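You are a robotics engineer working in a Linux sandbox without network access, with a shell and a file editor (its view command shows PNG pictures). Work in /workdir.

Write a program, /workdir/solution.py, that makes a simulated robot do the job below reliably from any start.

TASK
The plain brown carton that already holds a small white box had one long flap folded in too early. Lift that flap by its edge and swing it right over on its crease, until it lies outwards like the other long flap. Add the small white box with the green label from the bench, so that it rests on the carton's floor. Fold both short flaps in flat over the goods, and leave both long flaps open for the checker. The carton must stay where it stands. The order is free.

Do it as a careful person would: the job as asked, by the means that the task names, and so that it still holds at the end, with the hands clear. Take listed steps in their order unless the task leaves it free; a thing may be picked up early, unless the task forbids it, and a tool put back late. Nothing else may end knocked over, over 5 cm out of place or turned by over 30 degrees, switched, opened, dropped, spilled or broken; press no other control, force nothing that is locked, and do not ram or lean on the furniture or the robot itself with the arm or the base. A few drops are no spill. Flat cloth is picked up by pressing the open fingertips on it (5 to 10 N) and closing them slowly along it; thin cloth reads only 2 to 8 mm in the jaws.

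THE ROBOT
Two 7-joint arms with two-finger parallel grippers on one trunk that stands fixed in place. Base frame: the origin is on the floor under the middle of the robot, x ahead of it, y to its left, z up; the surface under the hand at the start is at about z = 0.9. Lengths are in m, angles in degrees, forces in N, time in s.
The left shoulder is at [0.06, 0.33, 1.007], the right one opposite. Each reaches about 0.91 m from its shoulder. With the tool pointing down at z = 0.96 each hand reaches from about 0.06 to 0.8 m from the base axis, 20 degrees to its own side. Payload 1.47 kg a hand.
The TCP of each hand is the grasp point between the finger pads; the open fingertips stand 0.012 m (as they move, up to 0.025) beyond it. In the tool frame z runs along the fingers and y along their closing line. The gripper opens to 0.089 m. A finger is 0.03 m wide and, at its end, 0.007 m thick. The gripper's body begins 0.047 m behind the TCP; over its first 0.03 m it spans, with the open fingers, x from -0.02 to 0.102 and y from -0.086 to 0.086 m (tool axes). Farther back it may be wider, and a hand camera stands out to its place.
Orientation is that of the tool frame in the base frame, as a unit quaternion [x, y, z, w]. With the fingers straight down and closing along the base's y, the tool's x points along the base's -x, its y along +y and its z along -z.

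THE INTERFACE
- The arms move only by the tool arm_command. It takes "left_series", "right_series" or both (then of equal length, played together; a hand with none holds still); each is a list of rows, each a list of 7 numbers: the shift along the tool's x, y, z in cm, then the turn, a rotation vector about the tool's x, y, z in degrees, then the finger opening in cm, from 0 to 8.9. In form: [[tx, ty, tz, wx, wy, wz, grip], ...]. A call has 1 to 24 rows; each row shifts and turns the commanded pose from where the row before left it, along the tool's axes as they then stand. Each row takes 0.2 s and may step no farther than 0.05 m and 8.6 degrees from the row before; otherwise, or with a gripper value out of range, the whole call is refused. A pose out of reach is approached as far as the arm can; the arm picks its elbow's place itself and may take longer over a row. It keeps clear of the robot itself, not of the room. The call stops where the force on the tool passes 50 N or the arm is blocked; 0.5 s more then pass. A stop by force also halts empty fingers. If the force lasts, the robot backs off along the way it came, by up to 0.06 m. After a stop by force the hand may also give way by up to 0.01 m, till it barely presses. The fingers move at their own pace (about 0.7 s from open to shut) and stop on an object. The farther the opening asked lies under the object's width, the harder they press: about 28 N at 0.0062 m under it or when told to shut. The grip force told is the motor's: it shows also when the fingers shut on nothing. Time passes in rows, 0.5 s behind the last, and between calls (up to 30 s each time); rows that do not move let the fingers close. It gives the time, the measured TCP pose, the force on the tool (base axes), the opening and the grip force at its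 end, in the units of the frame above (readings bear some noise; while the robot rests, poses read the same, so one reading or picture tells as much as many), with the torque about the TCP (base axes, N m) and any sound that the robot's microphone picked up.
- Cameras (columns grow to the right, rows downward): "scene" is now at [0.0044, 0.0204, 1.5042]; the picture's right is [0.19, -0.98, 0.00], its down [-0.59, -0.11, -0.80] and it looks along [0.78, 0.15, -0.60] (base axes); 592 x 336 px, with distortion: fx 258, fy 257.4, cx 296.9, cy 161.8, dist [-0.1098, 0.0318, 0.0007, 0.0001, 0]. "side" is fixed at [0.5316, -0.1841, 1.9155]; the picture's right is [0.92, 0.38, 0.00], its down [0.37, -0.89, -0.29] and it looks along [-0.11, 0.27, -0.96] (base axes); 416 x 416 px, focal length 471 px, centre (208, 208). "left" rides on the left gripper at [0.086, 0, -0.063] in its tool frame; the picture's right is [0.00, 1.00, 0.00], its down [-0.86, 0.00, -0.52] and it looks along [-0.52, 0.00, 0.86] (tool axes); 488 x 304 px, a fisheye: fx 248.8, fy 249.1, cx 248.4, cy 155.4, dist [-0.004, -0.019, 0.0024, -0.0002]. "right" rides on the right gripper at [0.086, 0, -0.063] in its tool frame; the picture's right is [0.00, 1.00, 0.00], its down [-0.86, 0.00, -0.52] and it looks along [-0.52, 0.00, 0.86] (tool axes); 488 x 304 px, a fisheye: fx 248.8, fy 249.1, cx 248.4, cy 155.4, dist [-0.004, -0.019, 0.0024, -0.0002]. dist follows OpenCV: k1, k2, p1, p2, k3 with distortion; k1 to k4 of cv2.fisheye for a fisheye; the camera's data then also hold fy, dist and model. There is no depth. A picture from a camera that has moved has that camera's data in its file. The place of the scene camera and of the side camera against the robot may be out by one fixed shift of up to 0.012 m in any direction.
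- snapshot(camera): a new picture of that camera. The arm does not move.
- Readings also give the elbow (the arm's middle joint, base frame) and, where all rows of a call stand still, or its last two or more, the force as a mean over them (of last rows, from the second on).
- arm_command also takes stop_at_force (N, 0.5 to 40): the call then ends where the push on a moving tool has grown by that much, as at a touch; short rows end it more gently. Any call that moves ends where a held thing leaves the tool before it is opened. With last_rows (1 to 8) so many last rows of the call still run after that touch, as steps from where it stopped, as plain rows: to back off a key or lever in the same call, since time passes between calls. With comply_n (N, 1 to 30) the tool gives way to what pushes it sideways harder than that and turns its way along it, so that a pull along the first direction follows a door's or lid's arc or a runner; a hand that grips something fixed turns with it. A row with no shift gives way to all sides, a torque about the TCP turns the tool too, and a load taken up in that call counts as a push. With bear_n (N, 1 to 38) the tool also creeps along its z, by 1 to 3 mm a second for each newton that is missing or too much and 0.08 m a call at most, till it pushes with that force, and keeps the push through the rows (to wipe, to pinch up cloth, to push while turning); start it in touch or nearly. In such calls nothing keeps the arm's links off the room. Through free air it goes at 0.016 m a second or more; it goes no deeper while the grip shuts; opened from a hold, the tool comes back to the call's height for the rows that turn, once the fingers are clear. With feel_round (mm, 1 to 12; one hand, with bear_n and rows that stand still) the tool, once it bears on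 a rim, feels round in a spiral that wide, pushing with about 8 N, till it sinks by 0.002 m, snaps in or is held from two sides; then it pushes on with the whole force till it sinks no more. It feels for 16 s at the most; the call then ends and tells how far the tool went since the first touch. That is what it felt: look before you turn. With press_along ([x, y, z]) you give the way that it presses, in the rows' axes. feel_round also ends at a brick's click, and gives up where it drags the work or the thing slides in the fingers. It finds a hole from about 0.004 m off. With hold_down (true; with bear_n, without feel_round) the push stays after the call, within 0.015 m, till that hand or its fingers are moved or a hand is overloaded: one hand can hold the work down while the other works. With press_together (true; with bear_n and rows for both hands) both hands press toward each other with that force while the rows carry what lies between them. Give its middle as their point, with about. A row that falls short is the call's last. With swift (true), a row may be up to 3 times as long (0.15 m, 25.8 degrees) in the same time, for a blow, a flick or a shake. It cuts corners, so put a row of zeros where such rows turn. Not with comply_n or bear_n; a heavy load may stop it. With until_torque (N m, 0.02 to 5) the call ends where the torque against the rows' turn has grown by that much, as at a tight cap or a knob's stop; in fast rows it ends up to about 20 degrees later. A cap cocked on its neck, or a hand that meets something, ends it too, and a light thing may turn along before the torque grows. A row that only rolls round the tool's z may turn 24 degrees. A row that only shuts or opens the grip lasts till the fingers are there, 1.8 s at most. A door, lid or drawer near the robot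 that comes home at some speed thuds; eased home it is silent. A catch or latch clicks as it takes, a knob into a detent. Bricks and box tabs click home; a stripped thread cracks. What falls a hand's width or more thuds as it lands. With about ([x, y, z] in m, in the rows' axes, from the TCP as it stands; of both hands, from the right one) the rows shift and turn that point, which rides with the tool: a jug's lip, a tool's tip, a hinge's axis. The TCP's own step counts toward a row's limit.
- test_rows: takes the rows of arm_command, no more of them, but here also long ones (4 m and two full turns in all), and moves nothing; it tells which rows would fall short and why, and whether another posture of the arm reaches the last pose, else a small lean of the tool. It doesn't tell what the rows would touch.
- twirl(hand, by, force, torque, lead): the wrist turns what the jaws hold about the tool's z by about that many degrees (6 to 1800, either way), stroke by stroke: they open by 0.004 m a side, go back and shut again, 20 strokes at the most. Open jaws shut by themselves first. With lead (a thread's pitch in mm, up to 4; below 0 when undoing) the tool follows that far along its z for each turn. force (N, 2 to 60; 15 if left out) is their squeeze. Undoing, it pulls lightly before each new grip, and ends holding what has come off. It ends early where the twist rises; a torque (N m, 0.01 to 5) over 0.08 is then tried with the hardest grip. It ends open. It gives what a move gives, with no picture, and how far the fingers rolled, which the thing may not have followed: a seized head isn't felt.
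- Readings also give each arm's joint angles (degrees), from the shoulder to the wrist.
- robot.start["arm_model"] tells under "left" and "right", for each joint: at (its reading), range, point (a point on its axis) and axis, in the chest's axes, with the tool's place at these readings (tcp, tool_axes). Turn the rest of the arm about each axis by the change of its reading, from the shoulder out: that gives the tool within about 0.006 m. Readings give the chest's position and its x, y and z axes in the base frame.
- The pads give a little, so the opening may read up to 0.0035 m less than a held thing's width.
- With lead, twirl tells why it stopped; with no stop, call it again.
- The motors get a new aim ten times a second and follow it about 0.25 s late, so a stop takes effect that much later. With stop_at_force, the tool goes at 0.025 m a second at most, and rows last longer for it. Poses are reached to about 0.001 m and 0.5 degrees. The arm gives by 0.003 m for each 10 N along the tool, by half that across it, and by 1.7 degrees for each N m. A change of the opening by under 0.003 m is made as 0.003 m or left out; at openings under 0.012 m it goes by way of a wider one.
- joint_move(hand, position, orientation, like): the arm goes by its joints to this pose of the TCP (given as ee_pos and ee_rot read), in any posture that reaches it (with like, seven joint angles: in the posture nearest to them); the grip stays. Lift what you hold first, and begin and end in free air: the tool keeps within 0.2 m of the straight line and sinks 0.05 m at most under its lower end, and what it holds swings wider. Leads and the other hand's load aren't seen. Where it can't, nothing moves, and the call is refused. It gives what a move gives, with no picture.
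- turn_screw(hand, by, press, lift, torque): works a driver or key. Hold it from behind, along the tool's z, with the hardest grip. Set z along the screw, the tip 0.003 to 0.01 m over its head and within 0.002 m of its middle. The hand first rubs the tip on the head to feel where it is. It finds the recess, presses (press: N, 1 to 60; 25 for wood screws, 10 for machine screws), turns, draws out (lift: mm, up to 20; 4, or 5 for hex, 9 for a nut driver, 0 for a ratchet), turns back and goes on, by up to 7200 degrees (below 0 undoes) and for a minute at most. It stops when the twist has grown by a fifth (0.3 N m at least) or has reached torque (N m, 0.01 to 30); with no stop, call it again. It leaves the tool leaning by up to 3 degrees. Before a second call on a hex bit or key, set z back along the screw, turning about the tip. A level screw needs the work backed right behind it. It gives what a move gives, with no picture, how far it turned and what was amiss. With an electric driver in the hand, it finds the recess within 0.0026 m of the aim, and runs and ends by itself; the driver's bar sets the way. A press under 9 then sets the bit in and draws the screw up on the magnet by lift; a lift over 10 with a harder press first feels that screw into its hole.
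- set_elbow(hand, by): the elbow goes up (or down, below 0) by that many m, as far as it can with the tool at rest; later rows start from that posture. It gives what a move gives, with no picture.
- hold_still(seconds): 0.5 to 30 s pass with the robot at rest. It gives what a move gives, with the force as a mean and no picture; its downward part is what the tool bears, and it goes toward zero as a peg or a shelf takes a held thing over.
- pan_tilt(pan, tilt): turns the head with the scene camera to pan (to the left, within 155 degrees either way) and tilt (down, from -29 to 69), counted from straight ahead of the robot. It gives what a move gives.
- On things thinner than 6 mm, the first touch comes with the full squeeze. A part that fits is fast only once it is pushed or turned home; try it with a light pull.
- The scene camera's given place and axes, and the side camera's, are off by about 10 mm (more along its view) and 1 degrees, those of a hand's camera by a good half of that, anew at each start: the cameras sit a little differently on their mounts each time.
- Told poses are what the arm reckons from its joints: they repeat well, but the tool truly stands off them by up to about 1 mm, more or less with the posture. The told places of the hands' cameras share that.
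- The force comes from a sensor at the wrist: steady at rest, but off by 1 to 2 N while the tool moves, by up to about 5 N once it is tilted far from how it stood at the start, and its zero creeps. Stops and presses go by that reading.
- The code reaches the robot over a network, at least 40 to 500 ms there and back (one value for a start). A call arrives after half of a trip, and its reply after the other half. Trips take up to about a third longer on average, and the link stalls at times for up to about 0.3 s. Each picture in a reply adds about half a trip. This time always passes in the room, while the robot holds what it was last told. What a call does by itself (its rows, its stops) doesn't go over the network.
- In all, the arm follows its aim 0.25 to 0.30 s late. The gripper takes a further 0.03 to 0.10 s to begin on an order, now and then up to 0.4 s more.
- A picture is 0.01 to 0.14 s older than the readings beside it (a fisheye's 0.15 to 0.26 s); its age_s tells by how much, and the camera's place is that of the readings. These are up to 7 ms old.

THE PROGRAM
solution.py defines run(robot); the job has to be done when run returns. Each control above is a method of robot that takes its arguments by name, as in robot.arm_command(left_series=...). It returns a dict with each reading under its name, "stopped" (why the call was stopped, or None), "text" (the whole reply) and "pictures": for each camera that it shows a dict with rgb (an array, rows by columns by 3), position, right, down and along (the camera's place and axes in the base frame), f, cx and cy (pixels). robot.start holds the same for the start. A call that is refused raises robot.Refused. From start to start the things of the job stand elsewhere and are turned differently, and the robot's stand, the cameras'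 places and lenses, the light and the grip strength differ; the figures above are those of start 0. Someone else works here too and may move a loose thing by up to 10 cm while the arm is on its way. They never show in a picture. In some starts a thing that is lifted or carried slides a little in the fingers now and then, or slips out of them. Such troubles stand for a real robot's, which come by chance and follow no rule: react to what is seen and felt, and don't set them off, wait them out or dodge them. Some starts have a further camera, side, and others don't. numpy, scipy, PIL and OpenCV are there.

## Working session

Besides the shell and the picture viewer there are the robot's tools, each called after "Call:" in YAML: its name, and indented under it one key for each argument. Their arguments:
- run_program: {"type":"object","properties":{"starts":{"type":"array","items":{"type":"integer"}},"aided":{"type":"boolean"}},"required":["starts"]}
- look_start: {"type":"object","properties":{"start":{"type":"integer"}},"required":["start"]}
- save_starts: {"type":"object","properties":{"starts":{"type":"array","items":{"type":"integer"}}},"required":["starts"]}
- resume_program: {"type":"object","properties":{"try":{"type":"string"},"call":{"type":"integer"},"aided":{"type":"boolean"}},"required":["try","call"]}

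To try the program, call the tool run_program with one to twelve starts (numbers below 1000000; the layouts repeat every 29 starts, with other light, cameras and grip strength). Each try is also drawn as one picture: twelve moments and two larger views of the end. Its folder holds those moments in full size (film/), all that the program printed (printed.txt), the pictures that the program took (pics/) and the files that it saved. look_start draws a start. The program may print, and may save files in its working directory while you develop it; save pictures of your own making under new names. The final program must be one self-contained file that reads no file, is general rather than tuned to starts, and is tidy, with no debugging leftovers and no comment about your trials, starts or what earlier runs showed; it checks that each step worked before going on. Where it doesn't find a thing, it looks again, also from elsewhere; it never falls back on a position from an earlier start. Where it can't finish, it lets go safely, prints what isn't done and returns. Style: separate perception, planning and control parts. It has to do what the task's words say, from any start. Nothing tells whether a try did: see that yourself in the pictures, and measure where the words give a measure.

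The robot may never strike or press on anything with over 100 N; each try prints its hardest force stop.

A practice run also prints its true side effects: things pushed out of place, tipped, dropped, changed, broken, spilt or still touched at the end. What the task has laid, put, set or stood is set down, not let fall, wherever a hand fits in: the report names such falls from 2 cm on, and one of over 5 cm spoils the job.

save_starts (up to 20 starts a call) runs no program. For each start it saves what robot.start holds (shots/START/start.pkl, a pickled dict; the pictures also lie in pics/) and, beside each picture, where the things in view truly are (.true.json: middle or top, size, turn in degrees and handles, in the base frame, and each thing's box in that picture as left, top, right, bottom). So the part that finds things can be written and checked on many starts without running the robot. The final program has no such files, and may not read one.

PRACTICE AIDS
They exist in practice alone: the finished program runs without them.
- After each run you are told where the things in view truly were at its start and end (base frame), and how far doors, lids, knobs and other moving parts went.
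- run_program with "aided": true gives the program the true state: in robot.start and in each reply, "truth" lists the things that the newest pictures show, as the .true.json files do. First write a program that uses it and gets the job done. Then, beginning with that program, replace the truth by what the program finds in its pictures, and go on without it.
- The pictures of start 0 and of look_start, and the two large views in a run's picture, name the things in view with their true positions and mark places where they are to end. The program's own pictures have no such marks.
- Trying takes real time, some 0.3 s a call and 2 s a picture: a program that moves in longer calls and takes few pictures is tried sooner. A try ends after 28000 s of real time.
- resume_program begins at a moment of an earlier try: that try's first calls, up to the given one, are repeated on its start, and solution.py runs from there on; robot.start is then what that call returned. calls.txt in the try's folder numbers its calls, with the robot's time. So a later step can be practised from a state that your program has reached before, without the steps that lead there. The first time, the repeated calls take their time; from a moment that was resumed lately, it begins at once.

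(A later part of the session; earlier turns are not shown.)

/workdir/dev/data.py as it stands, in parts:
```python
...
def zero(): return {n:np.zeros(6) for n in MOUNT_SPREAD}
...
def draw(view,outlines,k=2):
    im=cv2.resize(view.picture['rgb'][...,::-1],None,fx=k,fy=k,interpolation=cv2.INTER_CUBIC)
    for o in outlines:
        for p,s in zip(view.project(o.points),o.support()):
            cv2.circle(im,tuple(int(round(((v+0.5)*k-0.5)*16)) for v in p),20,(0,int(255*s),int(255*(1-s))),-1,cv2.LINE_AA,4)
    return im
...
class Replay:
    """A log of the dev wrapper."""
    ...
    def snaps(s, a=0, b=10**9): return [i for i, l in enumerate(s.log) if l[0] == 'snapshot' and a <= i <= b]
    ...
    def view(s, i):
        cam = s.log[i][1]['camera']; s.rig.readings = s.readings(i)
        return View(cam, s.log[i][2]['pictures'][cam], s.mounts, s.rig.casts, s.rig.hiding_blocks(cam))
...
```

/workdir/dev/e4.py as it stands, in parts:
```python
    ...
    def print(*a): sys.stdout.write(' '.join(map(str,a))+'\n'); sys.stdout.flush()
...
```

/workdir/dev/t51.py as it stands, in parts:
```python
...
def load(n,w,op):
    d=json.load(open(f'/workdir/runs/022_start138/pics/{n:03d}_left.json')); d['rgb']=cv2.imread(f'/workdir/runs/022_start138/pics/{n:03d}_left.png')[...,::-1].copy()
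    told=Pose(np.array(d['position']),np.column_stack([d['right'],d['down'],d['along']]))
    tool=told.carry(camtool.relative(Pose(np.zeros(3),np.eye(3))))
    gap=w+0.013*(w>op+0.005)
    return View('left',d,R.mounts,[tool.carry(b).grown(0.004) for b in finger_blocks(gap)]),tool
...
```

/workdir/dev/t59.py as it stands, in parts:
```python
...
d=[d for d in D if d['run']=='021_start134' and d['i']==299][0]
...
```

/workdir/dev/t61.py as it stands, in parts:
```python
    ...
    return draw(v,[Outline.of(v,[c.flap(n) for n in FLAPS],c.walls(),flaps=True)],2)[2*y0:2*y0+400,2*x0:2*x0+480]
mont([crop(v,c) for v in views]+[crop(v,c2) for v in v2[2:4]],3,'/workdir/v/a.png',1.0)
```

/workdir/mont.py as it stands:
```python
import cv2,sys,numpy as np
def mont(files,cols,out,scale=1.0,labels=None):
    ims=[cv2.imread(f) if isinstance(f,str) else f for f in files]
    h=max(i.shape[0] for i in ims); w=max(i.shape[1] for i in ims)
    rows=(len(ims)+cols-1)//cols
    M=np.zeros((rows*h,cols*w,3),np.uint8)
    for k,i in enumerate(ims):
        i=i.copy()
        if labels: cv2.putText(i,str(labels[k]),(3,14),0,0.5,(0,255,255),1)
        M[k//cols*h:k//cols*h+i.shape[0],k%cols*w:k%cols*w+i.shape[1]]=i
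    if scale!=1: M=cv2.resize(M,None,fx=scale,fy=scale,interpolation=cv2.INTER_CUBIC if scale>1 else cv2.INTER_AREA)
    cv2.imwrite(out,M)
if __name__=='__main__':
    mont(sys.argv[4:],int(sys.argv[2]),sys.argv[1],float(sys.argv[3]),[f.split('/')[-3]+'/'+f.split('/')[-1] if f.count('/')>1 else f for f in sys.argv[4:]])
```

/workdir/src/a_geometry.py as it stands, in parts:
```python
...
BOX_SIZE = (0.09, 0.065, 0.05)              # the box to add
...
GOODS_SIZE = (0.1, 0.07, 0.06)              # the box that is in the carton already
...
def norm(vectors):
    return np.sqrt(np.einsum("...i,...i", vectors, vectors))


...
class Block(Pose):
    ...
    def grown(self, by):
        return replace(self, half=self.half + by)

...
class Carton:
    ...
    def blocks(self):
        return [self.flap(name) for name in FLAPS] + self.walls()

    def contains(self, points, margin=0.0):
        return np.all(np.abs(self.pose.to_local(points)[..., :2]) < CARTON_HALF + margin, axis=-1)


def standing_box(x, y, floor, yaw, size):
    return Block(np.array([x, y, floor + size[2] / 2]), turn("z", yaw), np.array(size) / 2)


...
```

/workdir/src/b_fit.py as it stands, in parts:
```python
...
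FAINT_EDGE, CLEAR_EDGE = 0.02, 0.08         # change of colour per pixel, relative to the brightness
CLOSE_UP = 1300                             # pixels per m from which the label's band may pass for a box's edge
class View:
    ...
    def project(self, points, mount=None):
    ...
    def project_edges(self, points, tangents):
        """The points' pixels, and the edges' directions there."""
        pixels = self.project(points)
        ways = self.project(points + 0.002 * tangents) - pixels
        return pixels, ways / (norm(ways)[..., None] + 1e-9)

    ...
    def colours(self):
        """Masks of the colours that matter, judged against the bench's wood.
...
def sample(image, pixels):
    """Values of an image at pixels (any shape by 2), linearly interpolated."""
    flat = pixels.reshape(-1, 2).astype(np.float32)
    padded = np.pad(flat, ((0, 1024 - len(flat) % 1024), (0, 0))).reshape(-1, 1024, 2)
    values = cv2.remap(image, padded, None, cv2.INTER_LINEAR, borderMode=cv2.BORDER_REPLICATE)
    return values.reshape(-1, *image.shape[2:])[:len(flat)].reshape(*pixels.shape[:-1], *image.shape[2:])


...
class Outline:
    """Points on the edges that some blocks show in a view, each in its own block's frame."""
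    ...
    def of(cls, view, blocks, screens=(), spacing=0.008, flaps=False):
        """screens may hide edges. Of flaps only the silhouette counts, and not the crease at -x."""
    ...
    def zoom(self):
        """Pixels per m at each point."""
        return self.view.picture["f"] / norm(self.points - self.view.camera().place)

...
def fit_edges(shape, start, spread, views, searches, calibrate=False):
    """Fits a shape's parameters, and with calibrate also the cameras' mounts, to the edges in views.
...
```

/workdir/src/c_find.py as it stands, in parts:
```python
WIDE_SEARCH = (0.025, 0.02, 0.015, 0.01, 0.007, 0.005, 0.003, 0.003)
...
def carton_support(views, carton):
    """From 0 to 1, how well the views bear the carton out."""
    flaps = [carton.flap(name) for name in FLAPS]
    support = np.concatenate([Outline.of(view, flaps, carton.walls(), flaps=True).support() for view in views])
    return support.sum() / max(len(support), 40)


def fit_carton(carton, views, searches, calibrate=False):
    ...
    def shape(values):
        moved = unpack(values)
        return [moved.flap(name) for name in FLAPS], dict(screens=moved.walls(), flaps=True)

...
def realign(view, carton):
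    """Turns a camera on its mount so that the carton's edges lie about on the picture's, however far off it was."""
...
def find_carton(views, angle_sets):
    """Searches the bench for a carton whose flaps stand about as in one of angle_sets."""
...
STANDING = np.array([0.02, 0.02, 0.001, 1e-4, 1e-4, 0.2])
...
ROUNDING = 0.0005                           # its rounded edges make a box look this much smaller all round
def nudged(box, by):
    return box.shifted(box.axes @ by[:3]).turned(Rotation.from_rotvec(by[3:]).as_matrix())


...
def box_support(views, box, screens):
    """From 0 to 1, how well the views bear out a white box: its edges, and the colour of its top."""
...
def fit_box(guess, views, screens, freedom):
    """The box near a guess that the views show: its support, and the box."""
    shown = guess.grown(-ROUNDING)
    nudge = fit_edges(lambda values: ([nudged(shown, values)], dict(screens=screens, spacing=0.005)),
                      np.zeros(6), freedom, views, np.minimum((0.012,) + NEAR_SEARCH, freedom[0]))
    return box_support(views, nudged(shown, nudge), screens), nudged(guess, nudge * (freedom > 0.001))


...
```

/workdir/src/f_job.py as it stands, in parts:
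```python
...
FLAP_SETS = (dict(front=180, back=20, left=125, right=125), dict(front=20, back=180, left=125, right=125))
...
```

```bash
cd /workdir; cp dev/final_v2.py solution.py; cut -c1-210 runs/026_start149/out.txt
```

```text
  #9 carton_support -> 0.920 (0.0s)
  #9 carton_support -> 0.644 (0.0s)
  #9 carton_support -> 0.646 (0.0s)
  #9 carton_support -> 0.604 (0.0s)
#9 find_carton -> [0.920, Carton([0.5277, -0.1832] 0.1 [181.5, 20.8, 126.4, 124.9])] (2.3s)
fit_carton Carton([0.5286, -0.1807] 0.1 [180.3, 21.3, 125.6, 124.9])
#27 carton_support -> 0.931 (0.0s)
  #27 t44 > swing back 180.500
  #35 t64 > check_carton
      #45 joint_move left [87.6, -10.5, -68.2, 65.9, -1.3, 130.2, -145.2] => [21.9, -2.7, -14.9, 65.6, 6.0, 130.5, -155.0] [0.3793, 0.2696, 1.2703] [0.3798, 0.2693, 1.27] None dt 2.4
    #50 read_flaps -> Carton([0.5286, -0.1807] 0.1 [180.3, 180.5, 126.0, 124.9]) (2.4s)
    fit_carton Carton([0.5288, -0.1806] 0.1 [180.7, 180.8, 125.5, 124.7])
    #50 carton_support -> 0.907 (0.0s)
    #50 carton_support -> 0.907 (0.0s)
#50 find_boxes -> [[0.800, Box([0.5278, -0.2395, 0.934] y90 tilt0 h60)], [0.794, Box([0.5284, -0.2396, 0.934] y90 tilt0 h60)], [0.794, Box([0.5284, -0.2396, 0.934] y90 tilt0 h60)]] (0.4s)
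#50 t85 > seek_box
  #50 find_boxes -> [[0.861, Box([0.4092, 0.2777, 0.925] y133 tilt0 h50)], [0.860, Box([0.4092, 0.2777, 0.925] y133 tilt0 h50)], [0.860, Box([0.4092, 0.2777, 0.925] y133 tilt0 h50)]..21] (4.1s)
  #50 t85 > inspect [0.409, 0.278, 0.925]
      #58 find_boxes -> [[0.855, Box([0.4104, 0.2777, 0.925] y133 tilt0 h50)], [0.855, Box([0.4104, 0.2777, 0.925] y133 tilt0 h50)], [0.843, Box([0.4104, 0.2777, 0.925] y133 tilt0 h50)]..11] (0.9s)
    #58 find_box -> [0.855, Box([0.4104, 0.2777, 0.925] y133 tilt0 h50)] (0.9s)
#58 plan_move -> Move(left Grip([-0.0169, 0.0, 0.0157] z[-0.21, 0.0, -0.98] o0.089 c2.5) P([0.419, 0.268, 0.944] y133 z[0.14, -0.15, -0.98]) relay=None) (7.6s)
#58 t106 > take_box Move(left Grip([-0.0169, 0.0, 0.0157] z[-0.21, 0.0, -0.98] o0.089 c2.5) P([0.419, 0.268, 0.944] y133 z[0.14, -0.15, -0.98]) relay=None)
  #61 track_box -> [0.912, Box([0.4098, 0.277, 0.925] y133 tilt0 h50)] (0.1s)
  #64 track_box -> [0.004, Box([0.403, 0.2722, 0.925] y122 tilt0 h50)] (0.3s)
  !! take_box: the box was moved
#65 t128 > let_go
#65 t128 > check_carton
  #81 read_flaps -> Carton([0.5288, -0.1806] 0.1 [180.7, 180.8, 125.5, 124.7]) (3.2s)
  fit_carton Carton([0.5288, -0.1805] 0.1 [180.8, 180.8, 125.5, 125.0])
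  #81 carton_support -> 0.903 (0.0s)
  #81 carton_support -> 0.903 (0.0s)
#81 t151 > seek_box
  #81 t151 > inspect [0.41, 0.278, 0.925]
      #89 find_boxes -> [[0.820, Box([0.3159, 0.2526, 0.925] y122 tilt0 h50)], [0.820, Box([0.3159, 0.2526, 0.925] y122 tilt0 h50)], [0.628, Box([0.3221, 0.2556, 0.9325] y124 tilt0 h65)]..10] (0.7s)
    #89 find_box -> [0.820, Box([0.3159, 0.2526, 0.925] y122 tilt0 h50)] (0.7s)
#89 plan_move -> Move(right Grip([0.0, 0.0, 0.0187] z[0.0, 0.0, -1.0] o0.089 c0.0) P([0.316, 0.253, 0.944] y-58 z[0.0, 0.0, -1.0]) relay=None) (4.7s)
#89 t169 > take_box Move(right Grip([0.0, 0.0, 0.0187] z[0.0, 0.0, -1.0] o0.089 c0.0) P([0.316, 0.253, 0.944] y-58 z[0.0, 0.0, -1.0]) relay=None)
  #96 track_box -> [0.937, Box([0.3152, 0.2524, 0.925] y-58 tilt0 h50)] (0.0s)
  #99 track_box -> [0.928, Box([0.3155, 0.252, 0.925] y-58 tilt0 h50)] (0.1s)
  #102 track_box -> [0.901, Box([0.3154, 0.2525, 0.925] y-57 tilt0 h50)] (0.1s)
#104 t203 > put_box Grip([0.0005, 0.0002, 0.0187] z[0.0, 0.0, -1.0] o0.089 c0.0) Packing None
  #106 find_held -> Box([0.3147, 0.2515, 0.9333] y-58 tilt0 h50) (0.1s)
  #106 plan_way -> [Box([0.5287, -0.1265, 0.929] y60 tilt0 h50), [P([0.316, 0.252, 0.954] y-58 z[-0.0, 0.0, -1.0]), P([0.316, 0.252, 0.954] y-58 z[-0.0, 0.0, -1.0]), P([0.316, 0.252, 0.978] y-58 z[-0.0, 0.0, -1
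  #109 find_held -> Box([0.3331, 0.219, 0.9582] y-79 tilt0 h50) (0.1s)
      #111 elbow right [0.132, -0.186, 1.2571] 171.7 None
  #113 find_held -> Box([0.357, 0.1748, 0.9567] y-107 tilt0 h50) (0.1s)
  #116 find_held -> Box([0.3819, 0.1323, 0.9576] y-134 tilt1 h50) (0.1s)
  #119 find_held -> Box([0.4048, 0.0891, 0.9568] y-162 tilt1 h50) (0.1s)
  #122 find_held -> Box([0.4118, 0.0791, 1.0297] y-168 tilt1 h50) (0.1s)
  #125 find_held -> Box([0.4238, 0.0572, 1.0648] y177 tilt1 h50) (0.1s)
  #128 find_held -> Box([0.4423, 0.0248, 1.1252] y157 tilt1 h50) (0.1s)
  #131 find_held -> Box([0.4659, -0.0182, 1.1254] y129 tilt1 h50) (0.1s)
  #134 find_held -> Box([0.4906, -0.0618, 1.1252] y101 tilt1 h50) (0.1s)
  #137 find_held -> Box([0.5091, -0.0944, 1.1133] y80 tilt1 h50) (0.1s)
  #140 find_held -> Box([0.527, -0.127, 1.0644] y60 tilt1 h50) (0.1s)
      #143 STOP right stopped in row 13 (right hand): the force on the tool changed by as mu [0.5301, -0.1258, 0.9488] [0.2, 0.4, 0.6] 0.0639 []
  #143 follow -> False (0.0s)P([0.53, -0.126, 0.949] y60 z[-0.0, 0.01, -1.0]) wanted P([0.53, -0.126, 0.942] y60 z[0.0, 0.01, -1.0])
  #145 find_held -> Box([0.5293, -0.1261, 0.9282] y60 tilt0 h50) (5.0s)
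#145 t255 > let_go
#147 t264 > seek_box
  #147 t264 > inspect [0.529, -0.126, 0.928]
      #153 elbow right [0.0121, -0.3979, 1.293] 158.2 None
      #155 find_boxes -> [[0.700, Box([0.527, -0.1267, 0.929] y60 tilt0 h50)], [0.700, Box([0.527, -0.1267, 0.929] y60 tilt0 h50)], [0.533, Box([0.5198, -0.1242, 0.9365] y60 tilt0 h65)]..13] (0.7s)
      #155 track_box -> [0.845, Box([0.5275, -0.1273, 0.935] y60 tilt7 h50)] (0.0s)
      #155 track_box -> [0.845, Box([0.5275, -0.1273, 0.935] y60 tilt7 h50)] (0.0s)
      #155 track_box -> [0.651, Box([0.5234, -0.1222, 0.957] y60 tilt17 h65)] (0.7s)
    #155 find_box -> [0.745, Box([0.5275, -0.1273, 0.935] y60 tilt7 h50)] (1.5s)
#155 plan_move -> Move(right Grip([0.0052, 0.0, 0.0262] z[0.21, 0.0, -0.98] o0.078 c4.4) P([0.53, -0.126, 0.962] y60 z[-0.01, 0.12, -0.99]) relay=None) (5.6s)
#155 t276 > take_box Move(right Grip([0.0052, 0.0, 0.0262] z[0.21, 0.0, -0.98] o0.078 c4.4) P([0.53, -0.126, 0.962] y60 z[-0.01, 0.12, -0.99]) relay=None)
  #160 track_box -> [0.756, Box([0.5276, -0.1267, 0.935] y60 tilt7 h50)] (0.3s)
  #163 track_box -> [0.717, Box([0.5281, -0.127, 0.9349] y62 tilt7 h50)] (0.3s)
  #166 track_box -> [0.673, Box([0.5294, -0.1287, 0.9349] y63 tilt7 h50)] (0.4s)
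#168 t306 > put_box Grip([0.006, -0.002, 0.026] z[0.21, -0.01, -0.98] o0.078 c4.4) Packing None
  #170 find_held -> Box([0.5288, -0.1265, 0.9374] y61 tilt2 h50) (3.1s)
  #170 plan_way -> [Box([0.5257, -0.1265, 0.929] y75 tilt0 h50), [P([0.531, -0.126, 0.971] y60 z[-0.01, 0.12, -0.99]), P([0.531, -0.126, 0.971] y60 z[-0.01, 0.12, -0.99]), P([0.531, -0.126, 1.099] y60 z[-0.01, 
  #173 find_held -> Box([0.5287, -0.1266, 0.9375] y61 tilt2 h50) (0.1s)
  #177 find_held -> Box([0.5259, -0.1269, 1.0647] y74 tilt1 h50) (0.1s)
      #180 STOP right stopped in row 12 (right hand): the force on the tool changed by as mu [0.528, -0.1243, 0.9634] [0.0, -0.2, 0.4] 0.0649 []
  #180 follow -> False (0.0s)P([0.528, -0.124, 0.963] y75 z[-0.03, 0.1, -0.99]) wanted P([0.528, -0.125, 0.955] y75 z[-0.03, 0.1, -1.0])
  #182 find_held -> Box([0.5261, -0.1255, 0.9292] y75 tilt1 h50) (0.1s)
#182 t331 > let_go
#184 t335 > seek_box
  #184 t335 > inspect [0.526, -0.125, 0.929]
      #191 find_boxes -> [[0.735, Box([0.5251, -0.1262, 0.929] y75 tilt0 h50)], [0.730, Box([0.5247, -0.1275, 0.929] y75 tilt0 h50)], [0.724, Box([0.5251, -0.1261, 0.929] y75 tilt0 h50)]..9] (0.6s)
      #191 track_box -> [0.849, Box([0.524, -0.1267, 0.9346] y75 tilt5 h50)] (0.9s)
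      #191 track_box -> [0.836, Box([0.5242, -0.1264, 0.9345] y75 tilt5 h50)] (0.8s)
      #191 track_box -> [0.849, Box([0.524, -0.1267, 0.9347] y75 tilt5 h50)] (0.0s)
    #191 find_box -> [0.735, Box([0.5251, -0.1262, 0.929] y75 tilt0 h50)] (2.3s)
  #191 t345 > swing left 0.500
      #193 elbow right [-0.0248, -0.3751, 1.288] 158.3 None
      #195 joint_move right [-146.1, 34.0, 149.7, 87.4, -19.2, 121.2, -92.2] => [-13.8, -25.7, -8.5, 88.9, -4.0, 116.2, -113.0] [0.2999, -0.4604, 1.2697] [0.2992, -0.4605, 1.2694] None dt 4.4
  #203 t379 > swing right 0.500
  #213 t404 > check_carton
    #227 read_flaps -> Carton([0.5288, -0.1805] 0.1 [180.8, 180.8, 0.5, 0.0]) (3.1s)
    fit_carton Carton([0.5287, -0.1805] 0.1 [181.2, 181.2, 0.6, -0.1])
    #227 carton_support -> 0.888 (0.0s)
    #227 carton_support -> 0.888 (0.0s)
#227 t422 > let_go
end t 422.4 calls 228 cpu 62
```

```bash
cd /workdir/dev; cat > t63.py <<'E'
from data import *
R=Replay('026_start149'); snaps=R.snaps(); views=[R.view(i) for i in snaps[:7]]
sup,c=find_carton(views[:3],FLAP_SETS); realign(views[0],c); c=fit_carton(c,views,WIDE_SEARCH,calibrate=True)
print({n:(m*1000).round(1).tolist() for n,m in R.mounts.items()})
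c=replace(c,angles={**c.angles,'back':180.8})
g=standing_box(0.53,-0.24,0.904,90,GOODS_SIZE)
ims=[]
for a,b,box in ((147,155,standing_box(0.528,-0.1265,0.904,60,BOX_SIZE)),(184,191,standing_box(0.526,-0.126,0.904,75,BOX_SIZE))):
    vs=[R.view(i) for i in R.snaps(a,b)]
    s,bx=fit_box(box,vs,c.blocks()+[g],STANDING); print(s,bx.place,[round(box_support([v],bx.grown(-ROUNDING),c.blocks()+[g]),2) for v in vs])
    for gr in (-0.0005,0,0.0005,0.001,0.0015,0.002):
        print(gr,round(box_support(vs,bx.grown(gr),c.blocks()+[g]),2),end=' | ')
    print()
    sg,gg=fit_box(g,vs,c.blocks()+[bx],STANDING); print('goods',sg,gg.place)
    for v in vs:
        p=v.project(bx.place).astype(int); H,W=v.rgb.shape[:2]; x0=np.clip(p[0]-70,0,W-200); y0=np.clip(p[1]-55,0,H-130)
        ims.append(draw(v,[Outline.of(v,[bx.grown(-ROUNDING)],c.blocks()+[g],0.005),Outline.of(v,[gg.grown(-ROUNDING)],c.blocks()+[bx],0.005)],4)[4*y0:4*y0+520,4*x0:4*x0+800])
mont(ims,2,'/workdir/v/a.png',1.0)
E
python3 t63.py
```

```text
{'scene': [1.9, -3.0, -8.8, -20.0, -13.5, -23.5], 'left': [-3.5, 4.1, -9.6, -12.0, -2.8, 0.7], 'right': [6.1, -3.7, 1.1, 0.7, 3.2, 0.3]}
0.6998463873957496 [ 0.527 -0.127  0.929] [np.float64(0.65), np.float64(0.67)]
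-0.0005 0.66 | 0 0.69 | 0.0005 0.69 | 0.001 0.66 | 0.0015 0.57 | 0.002 0.49 | 
goods 0.7168220741992257 [ 0.53  -0.239  0.934]
0.7320334824203198 [ 0.525 -0.127  0.929] [np.float64(0.51), np.float64(0.74)]
-0.0005 0.64 | 0 0.75 | 0.0005 0.81 | 0.001 0.8 | 0.0015 0.7 | 0.002 0.56 | 
goods 0.7573332659124488 [ 0.528 -0.239  0.934]
```

View /workdir/v/a.png

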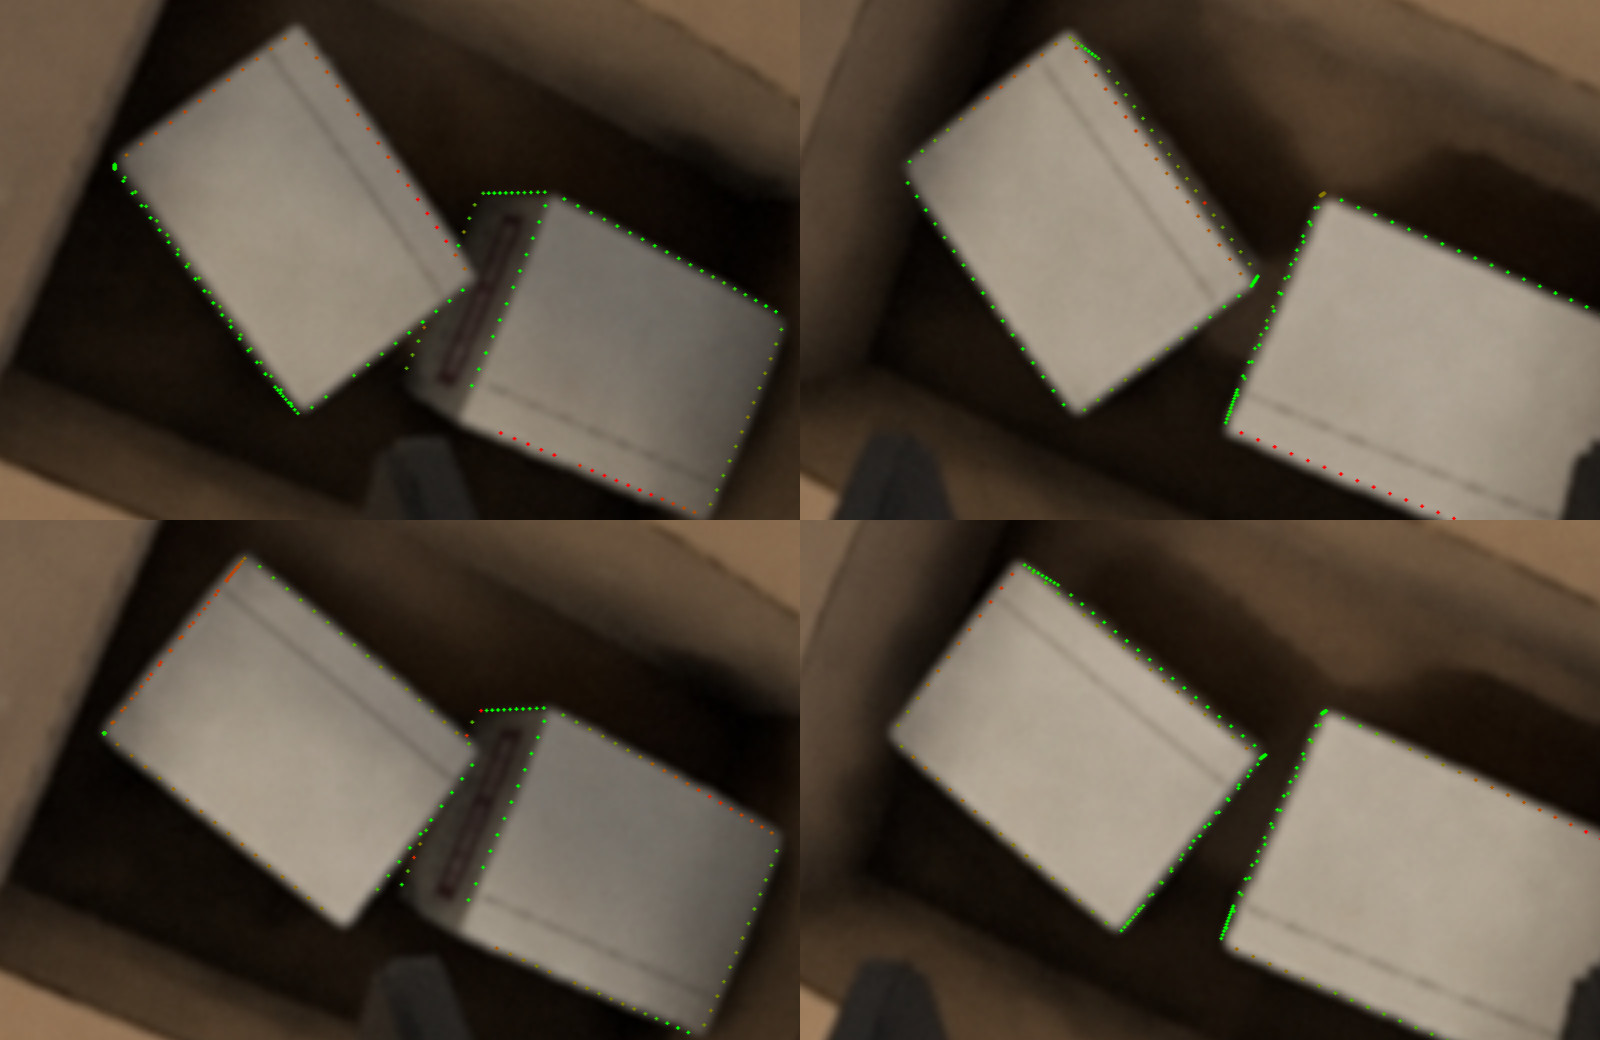

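```bash
cd /workdir/dev; nproc; grep -l "insp.pkl" *.py; python3 - <<'E'
import pickle
D=pickle.load(open('/workdir/dev/insp.pkl','rb')); print(len(D), D[0].keys()); print({k:(v if k not in('views',) else len(v)) for k,v in D[5].items()})
import collections; print(collections.Counter(d['run'][:3] for d in D))
E
cat t55.py t56.py t57.py t58.py t59.py | head -150; ls /workdir/runs/*/log.pkl | cut -d/ -f4 | cut -c1-3 | uniq -c
```

```text
2
t54.py
t55.py
t56.py
t57.py
t58.py
t59.py
t60.py
t62.py
237 dict_keys(['run', 'i', 'views', 'mounts', 'carton', 'goods', 'place', 'sup', 'at', 'yaw', 'tilt', 'h'])
{'run': '013_start47', 'i': 162, 'views': 2, 'mounts': {'scene': array([-0.001, -0.003, -0.007,  0.008, -0.019,  0.013]), 'left': array([ 0.006, -0.002,  0.001,  0.   , -0.008, -0.007]), 'right': array([-0.005,  0.003,  0.006, -0.007,  0.007,  0.007])}, 'carton': Carton(place=array([ 0.529, -0.181,  0.9  ]), yaw=np.float64(0.04461939228505305), angles={'front': np.float64(180.46367958626405), 'back': 180.0, 'left': np.float64(125.59119536847156), 'right': np.float64(124.26227375953087)}), 'goods': Block(place=array([ 0.529, -0.241,  0.934]), axes=array([[ 0., -1.,  0.],
       [ 1.,  0.,  0.],
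       [ 0.,  0.,  1.]]), half=array([0.05 , 0.035, 0.03 ])), 'place': array([0.212, 0.687, 0.945]), 'sup': 0.324, 'at': array([0.067, 0.832, 0.925]), 'yaw': 152.0, 'tilt': 0.0, 'h': 50}
Counter({'013': 62, '018': 53, '021': 38, '019': 23, '014': 22, '020': 14, '017': 11, '015': 6, '016': 6, '023': 2})
from data import *
D=pickle.load(open('/workdir/dev/insp.pkl','rb'))
def tones(v):
    red, green, blue = np.moveaxis(np.log(v.rgb + 8), -1, 0)
    tone = np.stack([red - blue, red - green, green], -1)
    woody = tone[(np.abs(tone[..., 0] - 0.7) < 0.3) & (np.abs(tone[..., 1] - 0.23) < 0.16)]
    wood = np.median(woody[woody[:, 2] >= np.percentile(woody[:, 2], 50)], axis=0)
    return (tone-wood).astype(np.float32),wood
seen=set()
for d in D:
    c=d['carton']; vs=[View(r['name'],r['pic'],d['mounts'],r['blocks']) for r in d['views']]
    if d['h']!=50 or d['tilt']>0 or (d['sup']<0.7 and d['i']!=109): continue
    box=standing_box(*d['at'][:2],d['at'][2]-0.025,d['yaw'],BOX_SIZE)
    if d['run']=='021_start134' and d['i']==109: box=standing_box(0.5293,-0.1244,0.904,120,BOX_SIZE)
    inside=bool(c.contains(box.place))
    if (d['run'],inside) in seen: continue
    seen.add((d['run'],inside)); o=[]
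    for v in vs:
        T,w=tones(v); top=top_points(box); top=top[v.sees(top,c.blocks())]
        if len(top)<5: continue
        t=sample(T,v.project(top)); o.append('wood %.2f %.2f | top %.2f %.2f %.2f'%(w[0],w[1],*np.median(t,0)))
    print(d['run'],'IN ' if inside else 'out','%.2f'%d['sup'],'   '.join(o))
from data import *
D=pickle.load(open('/workdir/dev/insp.pkl','rb'))
def tones(v):
    red, green, blue = np.moveaxis(np.log(v.rgb + 8), -1, 0)
    tone = np.stack([red - blue, red - green, green], -1)
    woody = tone[(np.abs(tone[..., 0] - 0.7) < 0.3) & (np.abs(tone[..., 1] - 0.23) < 0.16)]
    bright=woody[woody[:, 2] >= np.percentile(woody[:, 2], 50)]
    return tone.astype(np.float32),np.percentile(bright[:,0],[50,75,85,92])
seen=set(); rows={True:[],False:[]}; bench=[]; card=[]
for d in D:
    c=d['carton']; vs=[View(r['name'],r['pic'],d['mounts'],r['blocks']) for r in d['views']]
    if d['h']!=50 or d['tilt']>0 or (d['sup']<0.7 and d['i']!=109): continue
    box=standing_box(*d['at'][:2],d['at'][2]-0.025,d['yaw'],BOX_SIZE)
    if d['run']=='021_start134' and d['i']==109: box=standing_box(0.5293,-0.1244,0.904,120,BOX_SIZE)
    inside=bool(c.contains(box.place))
    if (d['run'],inside) in seen: continue
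    seen.add((d['run'],inside))
    for v in vs:
        T,w=tones(v); top=top_points(box); top=top[v.sees(top,c.blocks())]
        if len(top)<5: continue
        rows[inside].append(np.percentile(sample(T,v.project(top))[:,0],80)-w)
        if not inside:
            p=grid(box.place[0]+np.array([-.12,.05]),box.place[1]+np.array([-.12,.12]),0.005,0.9).reshape(-1,3); p=p[v.sees(p,c.blocks()+[box.grown(0.01)])&(v.shows('wood',p)>0.5)]
            if len(p)>50: bench.append(np.percentile(sample(T,v.project(p))[:,0],2)-w)
        p=np.vstack([c.flap(n).grown(np.array([-.01,-.01,0])).surface(0.01) for n in LONG_FLAPS]); p=p[v.sees(p,[c.flap(n) for n in SHORT_FLAPS])]
        if len(p)>50: card.append(np.percentile(sample(T,v.project(p))[:,0],20)-w)
for n,r in (('top in',rows[True]),('top out',rows[False]),('bench',bench),('card',card)):
    print(n,len(r)); print(np.percentile(r,[0,10,50,90,100],axis=0).T.round(2))
from data import *
D=pickle.load(open('/workdir/dev/insp.pkl','rb'))
def tones(v):
    red, green, blue = np.moveaxis(np.log(v.rgb + 8), -1, 0)
    tone = np.stack([red - blue, red - green, green], -1)
    woody = tone[(np.abs(tone[..., 0] - 0.7) < 0.3) & (np.abs(tone[..., 1] - 0.23) < 0.16)]
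    bright=woody[woody[:, 2] >= np.percentile(woody[:, 2], 50)]
    return tone.astype(np.float32),np.percentile(bright[:,0],[50,80]),np.median(bright,0)
first={}
for run in sorted({d['run'] for d in D}):
    R=Replay(run)
    for i in R.snaps(0,40)[:3]:
        v=R.view(i); first[run,v.name]=tones(v)[1:]
pickle.dump(first,open('/workdir/dev/first.pkl','wb'))
seen=set(); rows={True:[],False:[]}; bench=[]; card=[]; shift={True:[],False:[]}
for d in D:
    c=d['carton']; vs=[View(r['name'],r['pic'],d['mounts'],r['blocks']) for r in d['views']]
    if d['h']!=50 or d['tilt']>0 or (d['sup']<0.7 and d['i']!=109): continue
    box=standing_box(*d['at'][:2],d['at'][2]-0.025,d['yaw'],BOX_SIZE)
    if d['run']=='021_start134' and d['i']==109: box=standing_box(0.5293,-0.1244,0.904,120,BOX_SIZE)
    inside=bool(c.contains(box.place))
    if (d['run'],inside) in seen: continue
    seen.add((d['run'],inside))
    for v in vs:
        T,own,_=tones(v); w=first[d['run'],v.name][0]; top=top_points(box); top=top[v.sees(top,c.blocks())]
        if len(top)<5: continue
        shift[inside].append(w-own[0])
        rows[inside].append(np.percentile(sample(T,v.project(top))[:,0],80)-w)
        if not inside:
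            p=grid(box.place[0]+np.array([-.12,.05]),box.place[1]+np.array([-.12,.12]),0.005,0.9).reshape(-1,3); p=p[v.sees(p,c.blocks()+[box.grown(0.01)])&(v.shows('wood',p)>0.5)]
            if len(p)>50: bench.append(np.percentile(sample(T,v.project(p))[:,0],2)-w)
        p=np.vstack([c.flap(n).grown(np.array([-.01,-.01,0])).surface(0.01) for n in LONG_FLAPS]); p=p[v.sees(p,[c.flap(n) for n in SHORT_FLAPS])]
        if len(p)>50: card.append(np.percentile(sample(T,v.project(p))[:,0],20)-w)
for n,r in (('top in',rows[True]),('top out',rows[False]),('bench',bench),('card',card),('shift in',shift[True]),('shift out',shift[False])):
    print(n,len(r)); print(np.percentile(r,[0,10,50,90,100],axis=0).T.round(2))
for cam in ('scene','left','right'): print(cam,np.percentile([v[0][1]-v[0][0] for k,v in first.items() if k[1]==cam],[0,50,100]))
from data import *
D=pickle.load(open('/workdir/dev/insp.pkl','rb')); first=pickle.load(open('/workdir/dev/first.pkl','rb'))
old={}; exec(''.join(open(f).read() for f in sorted(glob.glob('/workdir/src_bak4/*.py'))),old)
cnt={}; part=int(sys.argv[1]); keep=[]
for d in D:
    cnt[d['run']]=cnt.get(d['run'],0)+1
    if cnt[d['run']]<=7 or d['run'] in('021_start134',): keep.append(d)
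res=[]
for d in keep[part::2]:
    casts={c:first[d['run'],c][0][1] for c in MOUNT_SPREAD}
    J=Job.__new__(Job); J.carton=d['carton']; J.goods=d['goods']; J.fallen=False
    vn=[View(r['name'],r['pic'],d['mounts'],casts,r['blocks']) for r in d['views']]
    vo=[old['View'](r['name'],r['pic'],d['mounts'],r['blocks']) for r in d['views']]
    P=J.resting_places(d['place'])
    (so,bo),(sn,bn)=[(find_boxes(v,P,BOX_STANCES,J.fixed_blocks()) or [(0,None)])[0] for v in (vo,vn)]
    f=lambda b:'None' if b is None else '%s y%.0f h%.0f'%(b.place,heading(b.axes[:,0])%180,b.half[2]*2000)
    res.append((so,sn))
    if abs(so-sn)>0.04 or (max(so,sn)>0.55 and norm(bo.place-bn.place)>0.002): print(d['run'],d['i'],'old %.2f %s new %.2f %s'%(so,f(bo),sn,f(bn)))
res=np.array(res); good=res.max(1)>0.68
print(len(res),'good',np.percentile(res[good],[0,10,50],axis=0).T,'bad',np.percentile(res[~good],[50,90,100],axis=0).T)
from data import *
D=pickle.load(open('/workdir/dev/insp.pkl','rb')); first=pickle.load(open('/workdir/dev/first.pkl','rb'))
d=[d for d in D if d['run']=='021_start134' and d['i']==299][0]
casts={c:first[d['run'],c][0][1] for c in MOUNT_SPREAD}
J=Job.__new__(Job); J.carton=d['carton']; J.goods=d['goods']; J.fallen=False
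vn=[View(r['name'],r['pic'],d['mounts'],casts,r['blocks']) for r in d['views']]
s,b=find_boxes(vn,J.resting_places(d['place']),BOX_STANCES,J.fixed_blocks())[0]; print(s,b,d['place'])
ims=[draw(v,[Outline.of(v,[b],J.fixed_blocks(),0.005)],2) for v in vn]+[cv2.resize((np.stack([v.colours['card'],v.colours['green'],v.colours['white']],-1)*255).astype(np.uint8),None,fx=2,fy=2,interpolation=0) for v in vn]
mont(ims,2,'/workdir/v/a.png',0.75)
      1 005
     12 006
      1 007
      6 008
      6 009
      6 010
      6 012
      5 013
      6 014
      2 015
      2 016
      2 017
      2 018
      8 019
      6 020
      8 021
      1 023
      8 024
      1 026
```

```bash
cd /workdir/dev; cat > mkinsp2.py <<'E'
# inspections of the later dev runs: indices of snapshots and the sighting
from data import *
import re
out=[]
for d in sorted(glob.glob('/workdir/runs/*/log.pkl')):
    run=d.split('/')[-2]
    if run[:3] not in ('013','014','019','020','021','023','024','026'): continue
    L=open(f'/workdir/runs/{run}/out.txt').read().split('\n'); a=None; seen=set()
    for l in L:
        m=re.search(r'#(\d+) t\d+ > inspect \[(.*)\]',l)
        if m: a=int(m[1]); place=eval(m[2])
        m=re.search(r'#(\d+) find_box -> \[([\d.]+), Box\(\[(.*)\] y(-?\d+) tilt(\d+) h(\d+)',l)
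        if m and a is not None:
            out.append(dict(run=run,a=a,b=int(m[1]),place=np.array(place),sup=float(m[2]),at=np.array(eval(m[3])),yaw=float(m[4]),tilt=float(m[5]),h=int(m[6])))
print(len(out)); pickle.dump(out,open('/workdir/dev/insp2.pkl','wb'))
import collections; print(collections.Counter(d['run'] for d in out))
E
python3 mkinsp2.py
cat > t64.py <<'E'
from data import *
D=pickle.load(open('/workdir/dev/insp2.pkl','rb'))
old_match=Outline.match
def mk(gamma):
  def match(self, search):
        pixels, ways = self.view.project_edges(self.points, self.tangents)
        normals = np.stack([-ways[:, 1], ways[:, 0]], -1)
        span = np.maximum(2.0, search * self.zoom)
        steps = np.arange(-np.ceil(span.max()) - 2, np.ceil(span.max()) + 3)
        line = pixels[:, None] + steps[:, None] * normals[:, None]
        profile = sum(sample(self.view.rgb, line + t * ways[:, None]) for t in (-1.5, 0, 1.5)) / 3
        contrast = (norm(profile[:, 2:] - profile[:, :-2]) / 2 / (norm(profile[:, 1:-1]) + 40))[:,1:-1]
        lin=(profile/255)**gamma
        slope=norm(lin[:, 2:] - lin[:, :-2])
        before, peak, after, steps = slope[:, :-2], slope[:, 1:-1], slope[:, 2:], steps[2:-2]
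        merit = np.minimum(contrast, 2 * CLEAR_EDGE) * np.exp(-(steps / span[:, None]) ** 2)
        merit *= (peak >= before) & (peak > after) & (np.abs(steps) <= span[:, None])
        for colour, doubt in (("print", 0.8), ("band", self.zoom[:, None] > CLOSE_UP)):
            merit *= 1 - doubt * sample(self.view.colours[colour], line[:, 2:-2])
        best = (np.arange(len(merit)), merit.argmax(1))
        bend = np.maximum(2 * peak[best] - before[best] - after[best], 1e-9)
        miss = steps[best[1]] + np.clip((after[best] - before[best]) / (2 * bend), -0.5, 0.5)
        return pixels + miss[:, None] * normals, normals, miss, contrast[best] * (merit[best] > 0)
  return match
modes={'old':old_match,'g1':mk(1),'g1.5':mk(1.5)}
runs=sorted({d['run'] for d in D}); rows=[]
for run in runs[int(sys.argv[1])::2]:
    R=Replay(run); snaps=R.snaps(); first=[R.view(i) for i in snaps[:7]]
    Outline.match=old_match
    sup,c0=find_carton(first[:3],FLAP_SETS)
    done=set(); picks=[]
    for d in D:
        if d['run']!=run or d['h']!=50 or d['sup']<0.68 or abs(d['at'][2]-0.928)>0.008: continue
        ins=bool(c0.contains(d['at']))
        if (ins,) in done and not ins: continue
        done.add((ins,)); picks.append((d,ins,[R.view(i) for i in R.snaps(d['a'],d['b'])]))
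    for mode,f in modes.items():
        Outline.match=f; R.mounts.update(zero()); realign(first[0],c0); c=fit_carton(c0,first,WIDE_SEARCH,calibrate=True); cs=carton_support(first,c)
        c=replace(c,angles={**c.angles,'back':180.8})
        for d,ins,vs in picks:
            box=standing_box(*d['at'][:2],0.904 if ins else 0.9,d['yaw'],BOX_SIZE)
            sc=c.blocks()
            s,b=fit_box(box,vs,sc,STANDING)
            v=fit_edges(lambda v:([nudged(b,v[:6]).grown(v[6])],dict(screens=sc,spacing=0.005)),np.zeros(7),np.append(STANDING*[1,1,.1,1,1,1],0.003),vs,(0.005,0.003,0.003))
            rows.append((run,mode,ins,cs,s,v[6]*1000,c.place.copy(),c.yaw,dict(c.angles)))
pickle.dump(rows,open('/tmp/r%s.pkl'%sys.argv[1],'wb'))
E
(python3 t64.py 0 & python3 t64.py 1; wait)
cat > t65.py <<'E'
import pickle,numpy as np
np.set_printoptions(precision=2,suppress=True,linewidth=200)
rows=pickle.load(open('/tmp/r0.pkl','rb'))+pickle.load(open('/tmp/r1.pkl','rb'))
for ins in (False,True):
  for mode in dict.fromkeys(r[1] for r in rows):
    a=np.array([r[3:6] for r in rows if r[1]==mode and r[2]==ins]); P=np.percentile(a,[0,10,50,90,100],axis=0).T
    print('in ' if ins else 'out',mode,len(a),'carton',P[0][:3],'sup',P[1][:3],'grow',P[2])
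E
python3 t65.py
```

```text
185
Counter({'013_start47': 53, '021_start134': 20, '019_start118': 7, '014_start55': 6, '014_start47': 5, '014_start57': 5, '026_start149': 4, '013_start50': 3, '019_start116': 3, '019_start120': 3, '020_start125': 3, '020_start126': 3, '021_start132': 3, '021_start133': 3, '021_start135': 3, '021_start137': 3, '024_start148': 3, '024_start150': 3, '024_start154': 3, '024_start155': 3, '013_start48': 2, '013_start49': 2, '013_start52': 2, '014_start53': 2, '014_start54': 2, '014_start56': 2, '019_start117': 2, '019_start119': 2, '019_start121': 2, '019_start122': 2, '019_start123': 2, '020_start124': 2, '020_start127': 2, '020_start128': 2, '020_start129': 2, '021_start130': 2, '021_start131': 2, '021_start136': 2, '023_start138': 2, '024_start145': 2, '024_start152': 2, '024_start163': 2, '024_start167': 2})
out old 43 carton [0.88 0.91 0.92] sup [0.74 0.8  0.86] grow [0. 0. 0. 0. 0.]
out g1 43 carton [0.88 0.91 0.92] sup [0.75 0.8  0.86] grow [0. 0. 0. 0. 0.]
out g1.5 43 carton [0.88 0.9  0.92] sup [0.73 0.76 0.84] grow [0. 0. 0. 0. 0.]
in  old 44 carton [0.88 0.9  0.92] sup [0.49 0.75 0.79] grow [0. 0. 0. 0. 0.]
in  g1 44 carton [0.88 0.91 0.92] sup [0.49 0.76 0.8 ] grow [0. 0. 0. 0. 0.]
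in  g1.5 44 carton [0.88 0.9  0.92] sup [0.48 0.7  0.75] grow [0. 0. 0. 0. 0.]
```

```bash
cd /workdir/dev; python3 - <<'E'
s=open('t64.py').read()
a=s.index("            v=fit_edges"); b=s.index("pickle.dump(rows")
s=s[:a]+'''            out=[]
            for v in vs:
                o=Outline.of(v,[b],sc,0.005); t,n,m,k=o.match(0.004)
                sg=np.sign(np.sum((v.project(o.points)-v.project(b.place))*n,1)); ok=o.outer&(k>0.05)&(o.points[:,2]>b.place[2]+0.02)
                out+=list((m*sg/o.zoom)[ok])
            rows.append((run,mode,ins,cs,s,np.mean(out)*1000 if out else 0,c.place.copy(),c.yaw,dict(c.angles),vs[0].name,d['a']))
'''+s[b:]
s=s.replace("'g1.5':mk(1.5)","'g1.3':mk(1.3)")
open('t64.py','w').write(s)
E
(python3 t64.py 0 & python3 t64.py 1; wait); python3 t65.py; python3 - <<'E'
import pickle,numpy as np
rows=pickle.load(open('/tmp/r0.pkl','rb'))+pickle.load(open('/tmp/r1.pkl','rb'))
for k in sorted({(r[0],r[-1]) for r in rows if r[2]}):
    rr=[r for r in rows if (r[0],r[-1])==k]
    if rr[0][4]<0.77 or abs(rr[0][5])>0.6: print(k,rr[0][-2],' | '.join('%s %.2f %.2f'%(r[1],r[4],r[5]) for r in rr))
E
```

```text
out old 43 carton [0.88 0.91 0.92] sup [0.74 0.8  0.86] grow [0. 0. 0. 0. 0.]
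out g1 43 carton [0.88 0.91 0.92] sup [0.75 0.8  0.86] grow [0. 0. 0. 0. 0.]
out g1.5 43 carton [0.88 0.9  0.92] sup [0.73 0.76 0.84] grow [0. 0. 0. 0. 0.]
in  old 44 carton [0.88 0.9  0.92] sup [0.49 0.75 0.79] grow [0. 0. 0. 0. 0.]
in  g1 44 carton [0.88 0.91 0.92] sup [0.49 0.76 0.8 ] grow [0. 0. 0. 0. 0.]
in  g1.5 44 carton [0.88 0.9  0.92] sup [0.48 0.7  0.75] grow [0. 0. 0. 0. 0.]Traceback (most recent call last):
  File "/workdir/dev/t64.py", line 46, in <module>
    o=Outline.of(v,[b],sc,0.005); t,n,m,k=o.match(0.004)
                                          ~~~~~~~^^^^^^^
  File "<string>", line 412, in match
    return umr_maximum(a, axis, None, out, keepdims, initial, where)
ValueError: zero-size array to reduction operation maximum which has no identity
Traceback (most recent call last):
  File "/workdir/dev/t64.py", line 46, in <module>
    o=Outline.of(v,[b],sc,0.005); t,n,m,k=o.match(0.004)
                                          ~~~~~~~^^^^^^^
  File "<string>", line 412, in match
ValueError: zero-size array to reduction operation maximum which has no identity
Traceback (most recent call last):
  File "<stdin>", line 3, in <module>
TypeError: unhashable type: 'dict'
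```

```bash
cd /workdir/dev; sed -i 's/o=Outline.of(v,\[b\],sc,0.005); t,n,m,k=o.match(0.004)/o=Outline.of(v,[b],sc,0.005)\n                if not len(o.points): continue\n                t,n,m,k=o.match(0.004)/' t64.py
(python3 t64.py 0 & python3 t64.py 1; wait); python3 t65.py; python3 - <<'E'
import pickle,numpy as np
rows=pickle.load(open('/tmp/r0.pkl','rb'))+pickle.load(open('/tmp/r1.pkl','rb'))
for k in sorted({(r[0],r[-1]) for r in rows if r[2]}):
    rr=[r for r in rows if (r[0],r[-1])==k]
    if rr[0][4]<0.77 or abs(rr[0][5])>0.6: print(k,rr[0][-2],' | '.join('%s %.2f %.2f'%(r[1],r[4],r[5]) for r in rr))
E
```

```text
out old 43 carton [0.88 0.91 0.92] sup [0.74 0.8  0.86] grow [-0.88 -0.74 -0.48 -0.24 -0.02]
out g1 43 carton [0.88 0.91 0.92] sup [0.75 0.8  0.86] grow [-1.13 -1.01 -0.77 -0.57 -0.45]
out g1.3 43 carton [0.88 0.9  0.92] sup [0.74 0.78 0.85] grow [-1.23 -1.11 -0.86 -0.72 -0.57]
in  old 44 carton [0.88 0.9  0.92] sup [0.49 0.75 0.79] grow [-0.56  0.15  0.38  0.68  0.87]
in  g1 44 carton [0.88 0.91 0.92] sup [0.49 0.76 0.8 ] grow [-1.18 -0.68 -0.49 -0.31 -0.23]
in  g1.3 44 carton [0.88 0.9  0.92] sup [0.49 0.73 0.77] grow [-1.41 -0.92 -0.74 -0.57 -0.52]
('013_start48', 101) right old 0.79 0.62 | g1 0.80 -0.33 | g1.3 0.77 -0.59
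('013_start49', 113) right old 0.77 0.50 | g1 0.76 -0.43 | g1.3 0.74 -0.72
('014_start54', 105) right old 0.79 0.64 | g1 0.77 -0.32 | g1.3 0.74 -0.56
('014_start57', 217) right old 0.78 0.61 | g1 0.82 -0.26 | g1.3 0.80 -0.54
('019_start117', 112) right old 0.77 0.39 | g1 0.75 -0.49 | g1.3 0.72 -0.75
('019_start120', 164) right old 0.79 0.60 | g1 0.79 -0.33 | g1.3 0.76 -0.58
('019_start121', 98) right old 0.74 0.68 | g1 0.80 -0.41 | g1.3 0.75 -0.70
('020_start125', 133) right old 0.77 0.76 | g1 0.87 -0.27 | g1.3 0.85 -0.56
('020_start126', 145) right old 0.80 0.68 | g1 0.80 -0.32 | g1.3 0.78 -0.61
('021_start131', 104) right old 0.76 0.52 | g1 0.82 -0.38 | g1.3 0.80 -0.62
('021_start132', 151) right old 0.76 0.26 | g1 0.82 -0.66 | g1.3 0.80 -0.89
('021_start134', 109) right old 0.49 -0.56 | g1 0.49 -0.43 | g1.3 0.49 -0.58
('021_start134', 284) left old 0.77 0.61 | g1 0.84 -0.45 | g1.3 0.83 -0.71
('021_start137', 140) right old 0.75 0.24 | g1 0.78 -0.58 | g1.3 0.74 -0.88
('023_start138', 101) left old 0.81 0.71 | g1 0.84 -0.31 | g1.3 0.81 -0.62
('024_start155', 141) right old 0.77 0.37 | g1 0.81 -0.59 | g1.3 0.79 -0.86
('026_start149', 147) right old 0.70 0.83 | g1 0.83 -0.25 | g1.3 0.79 -0.56
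('026_start149', 184) right old 0.71 0.87 | g1 0.92 -0.23 | g1.3 0.91 -0.52
```

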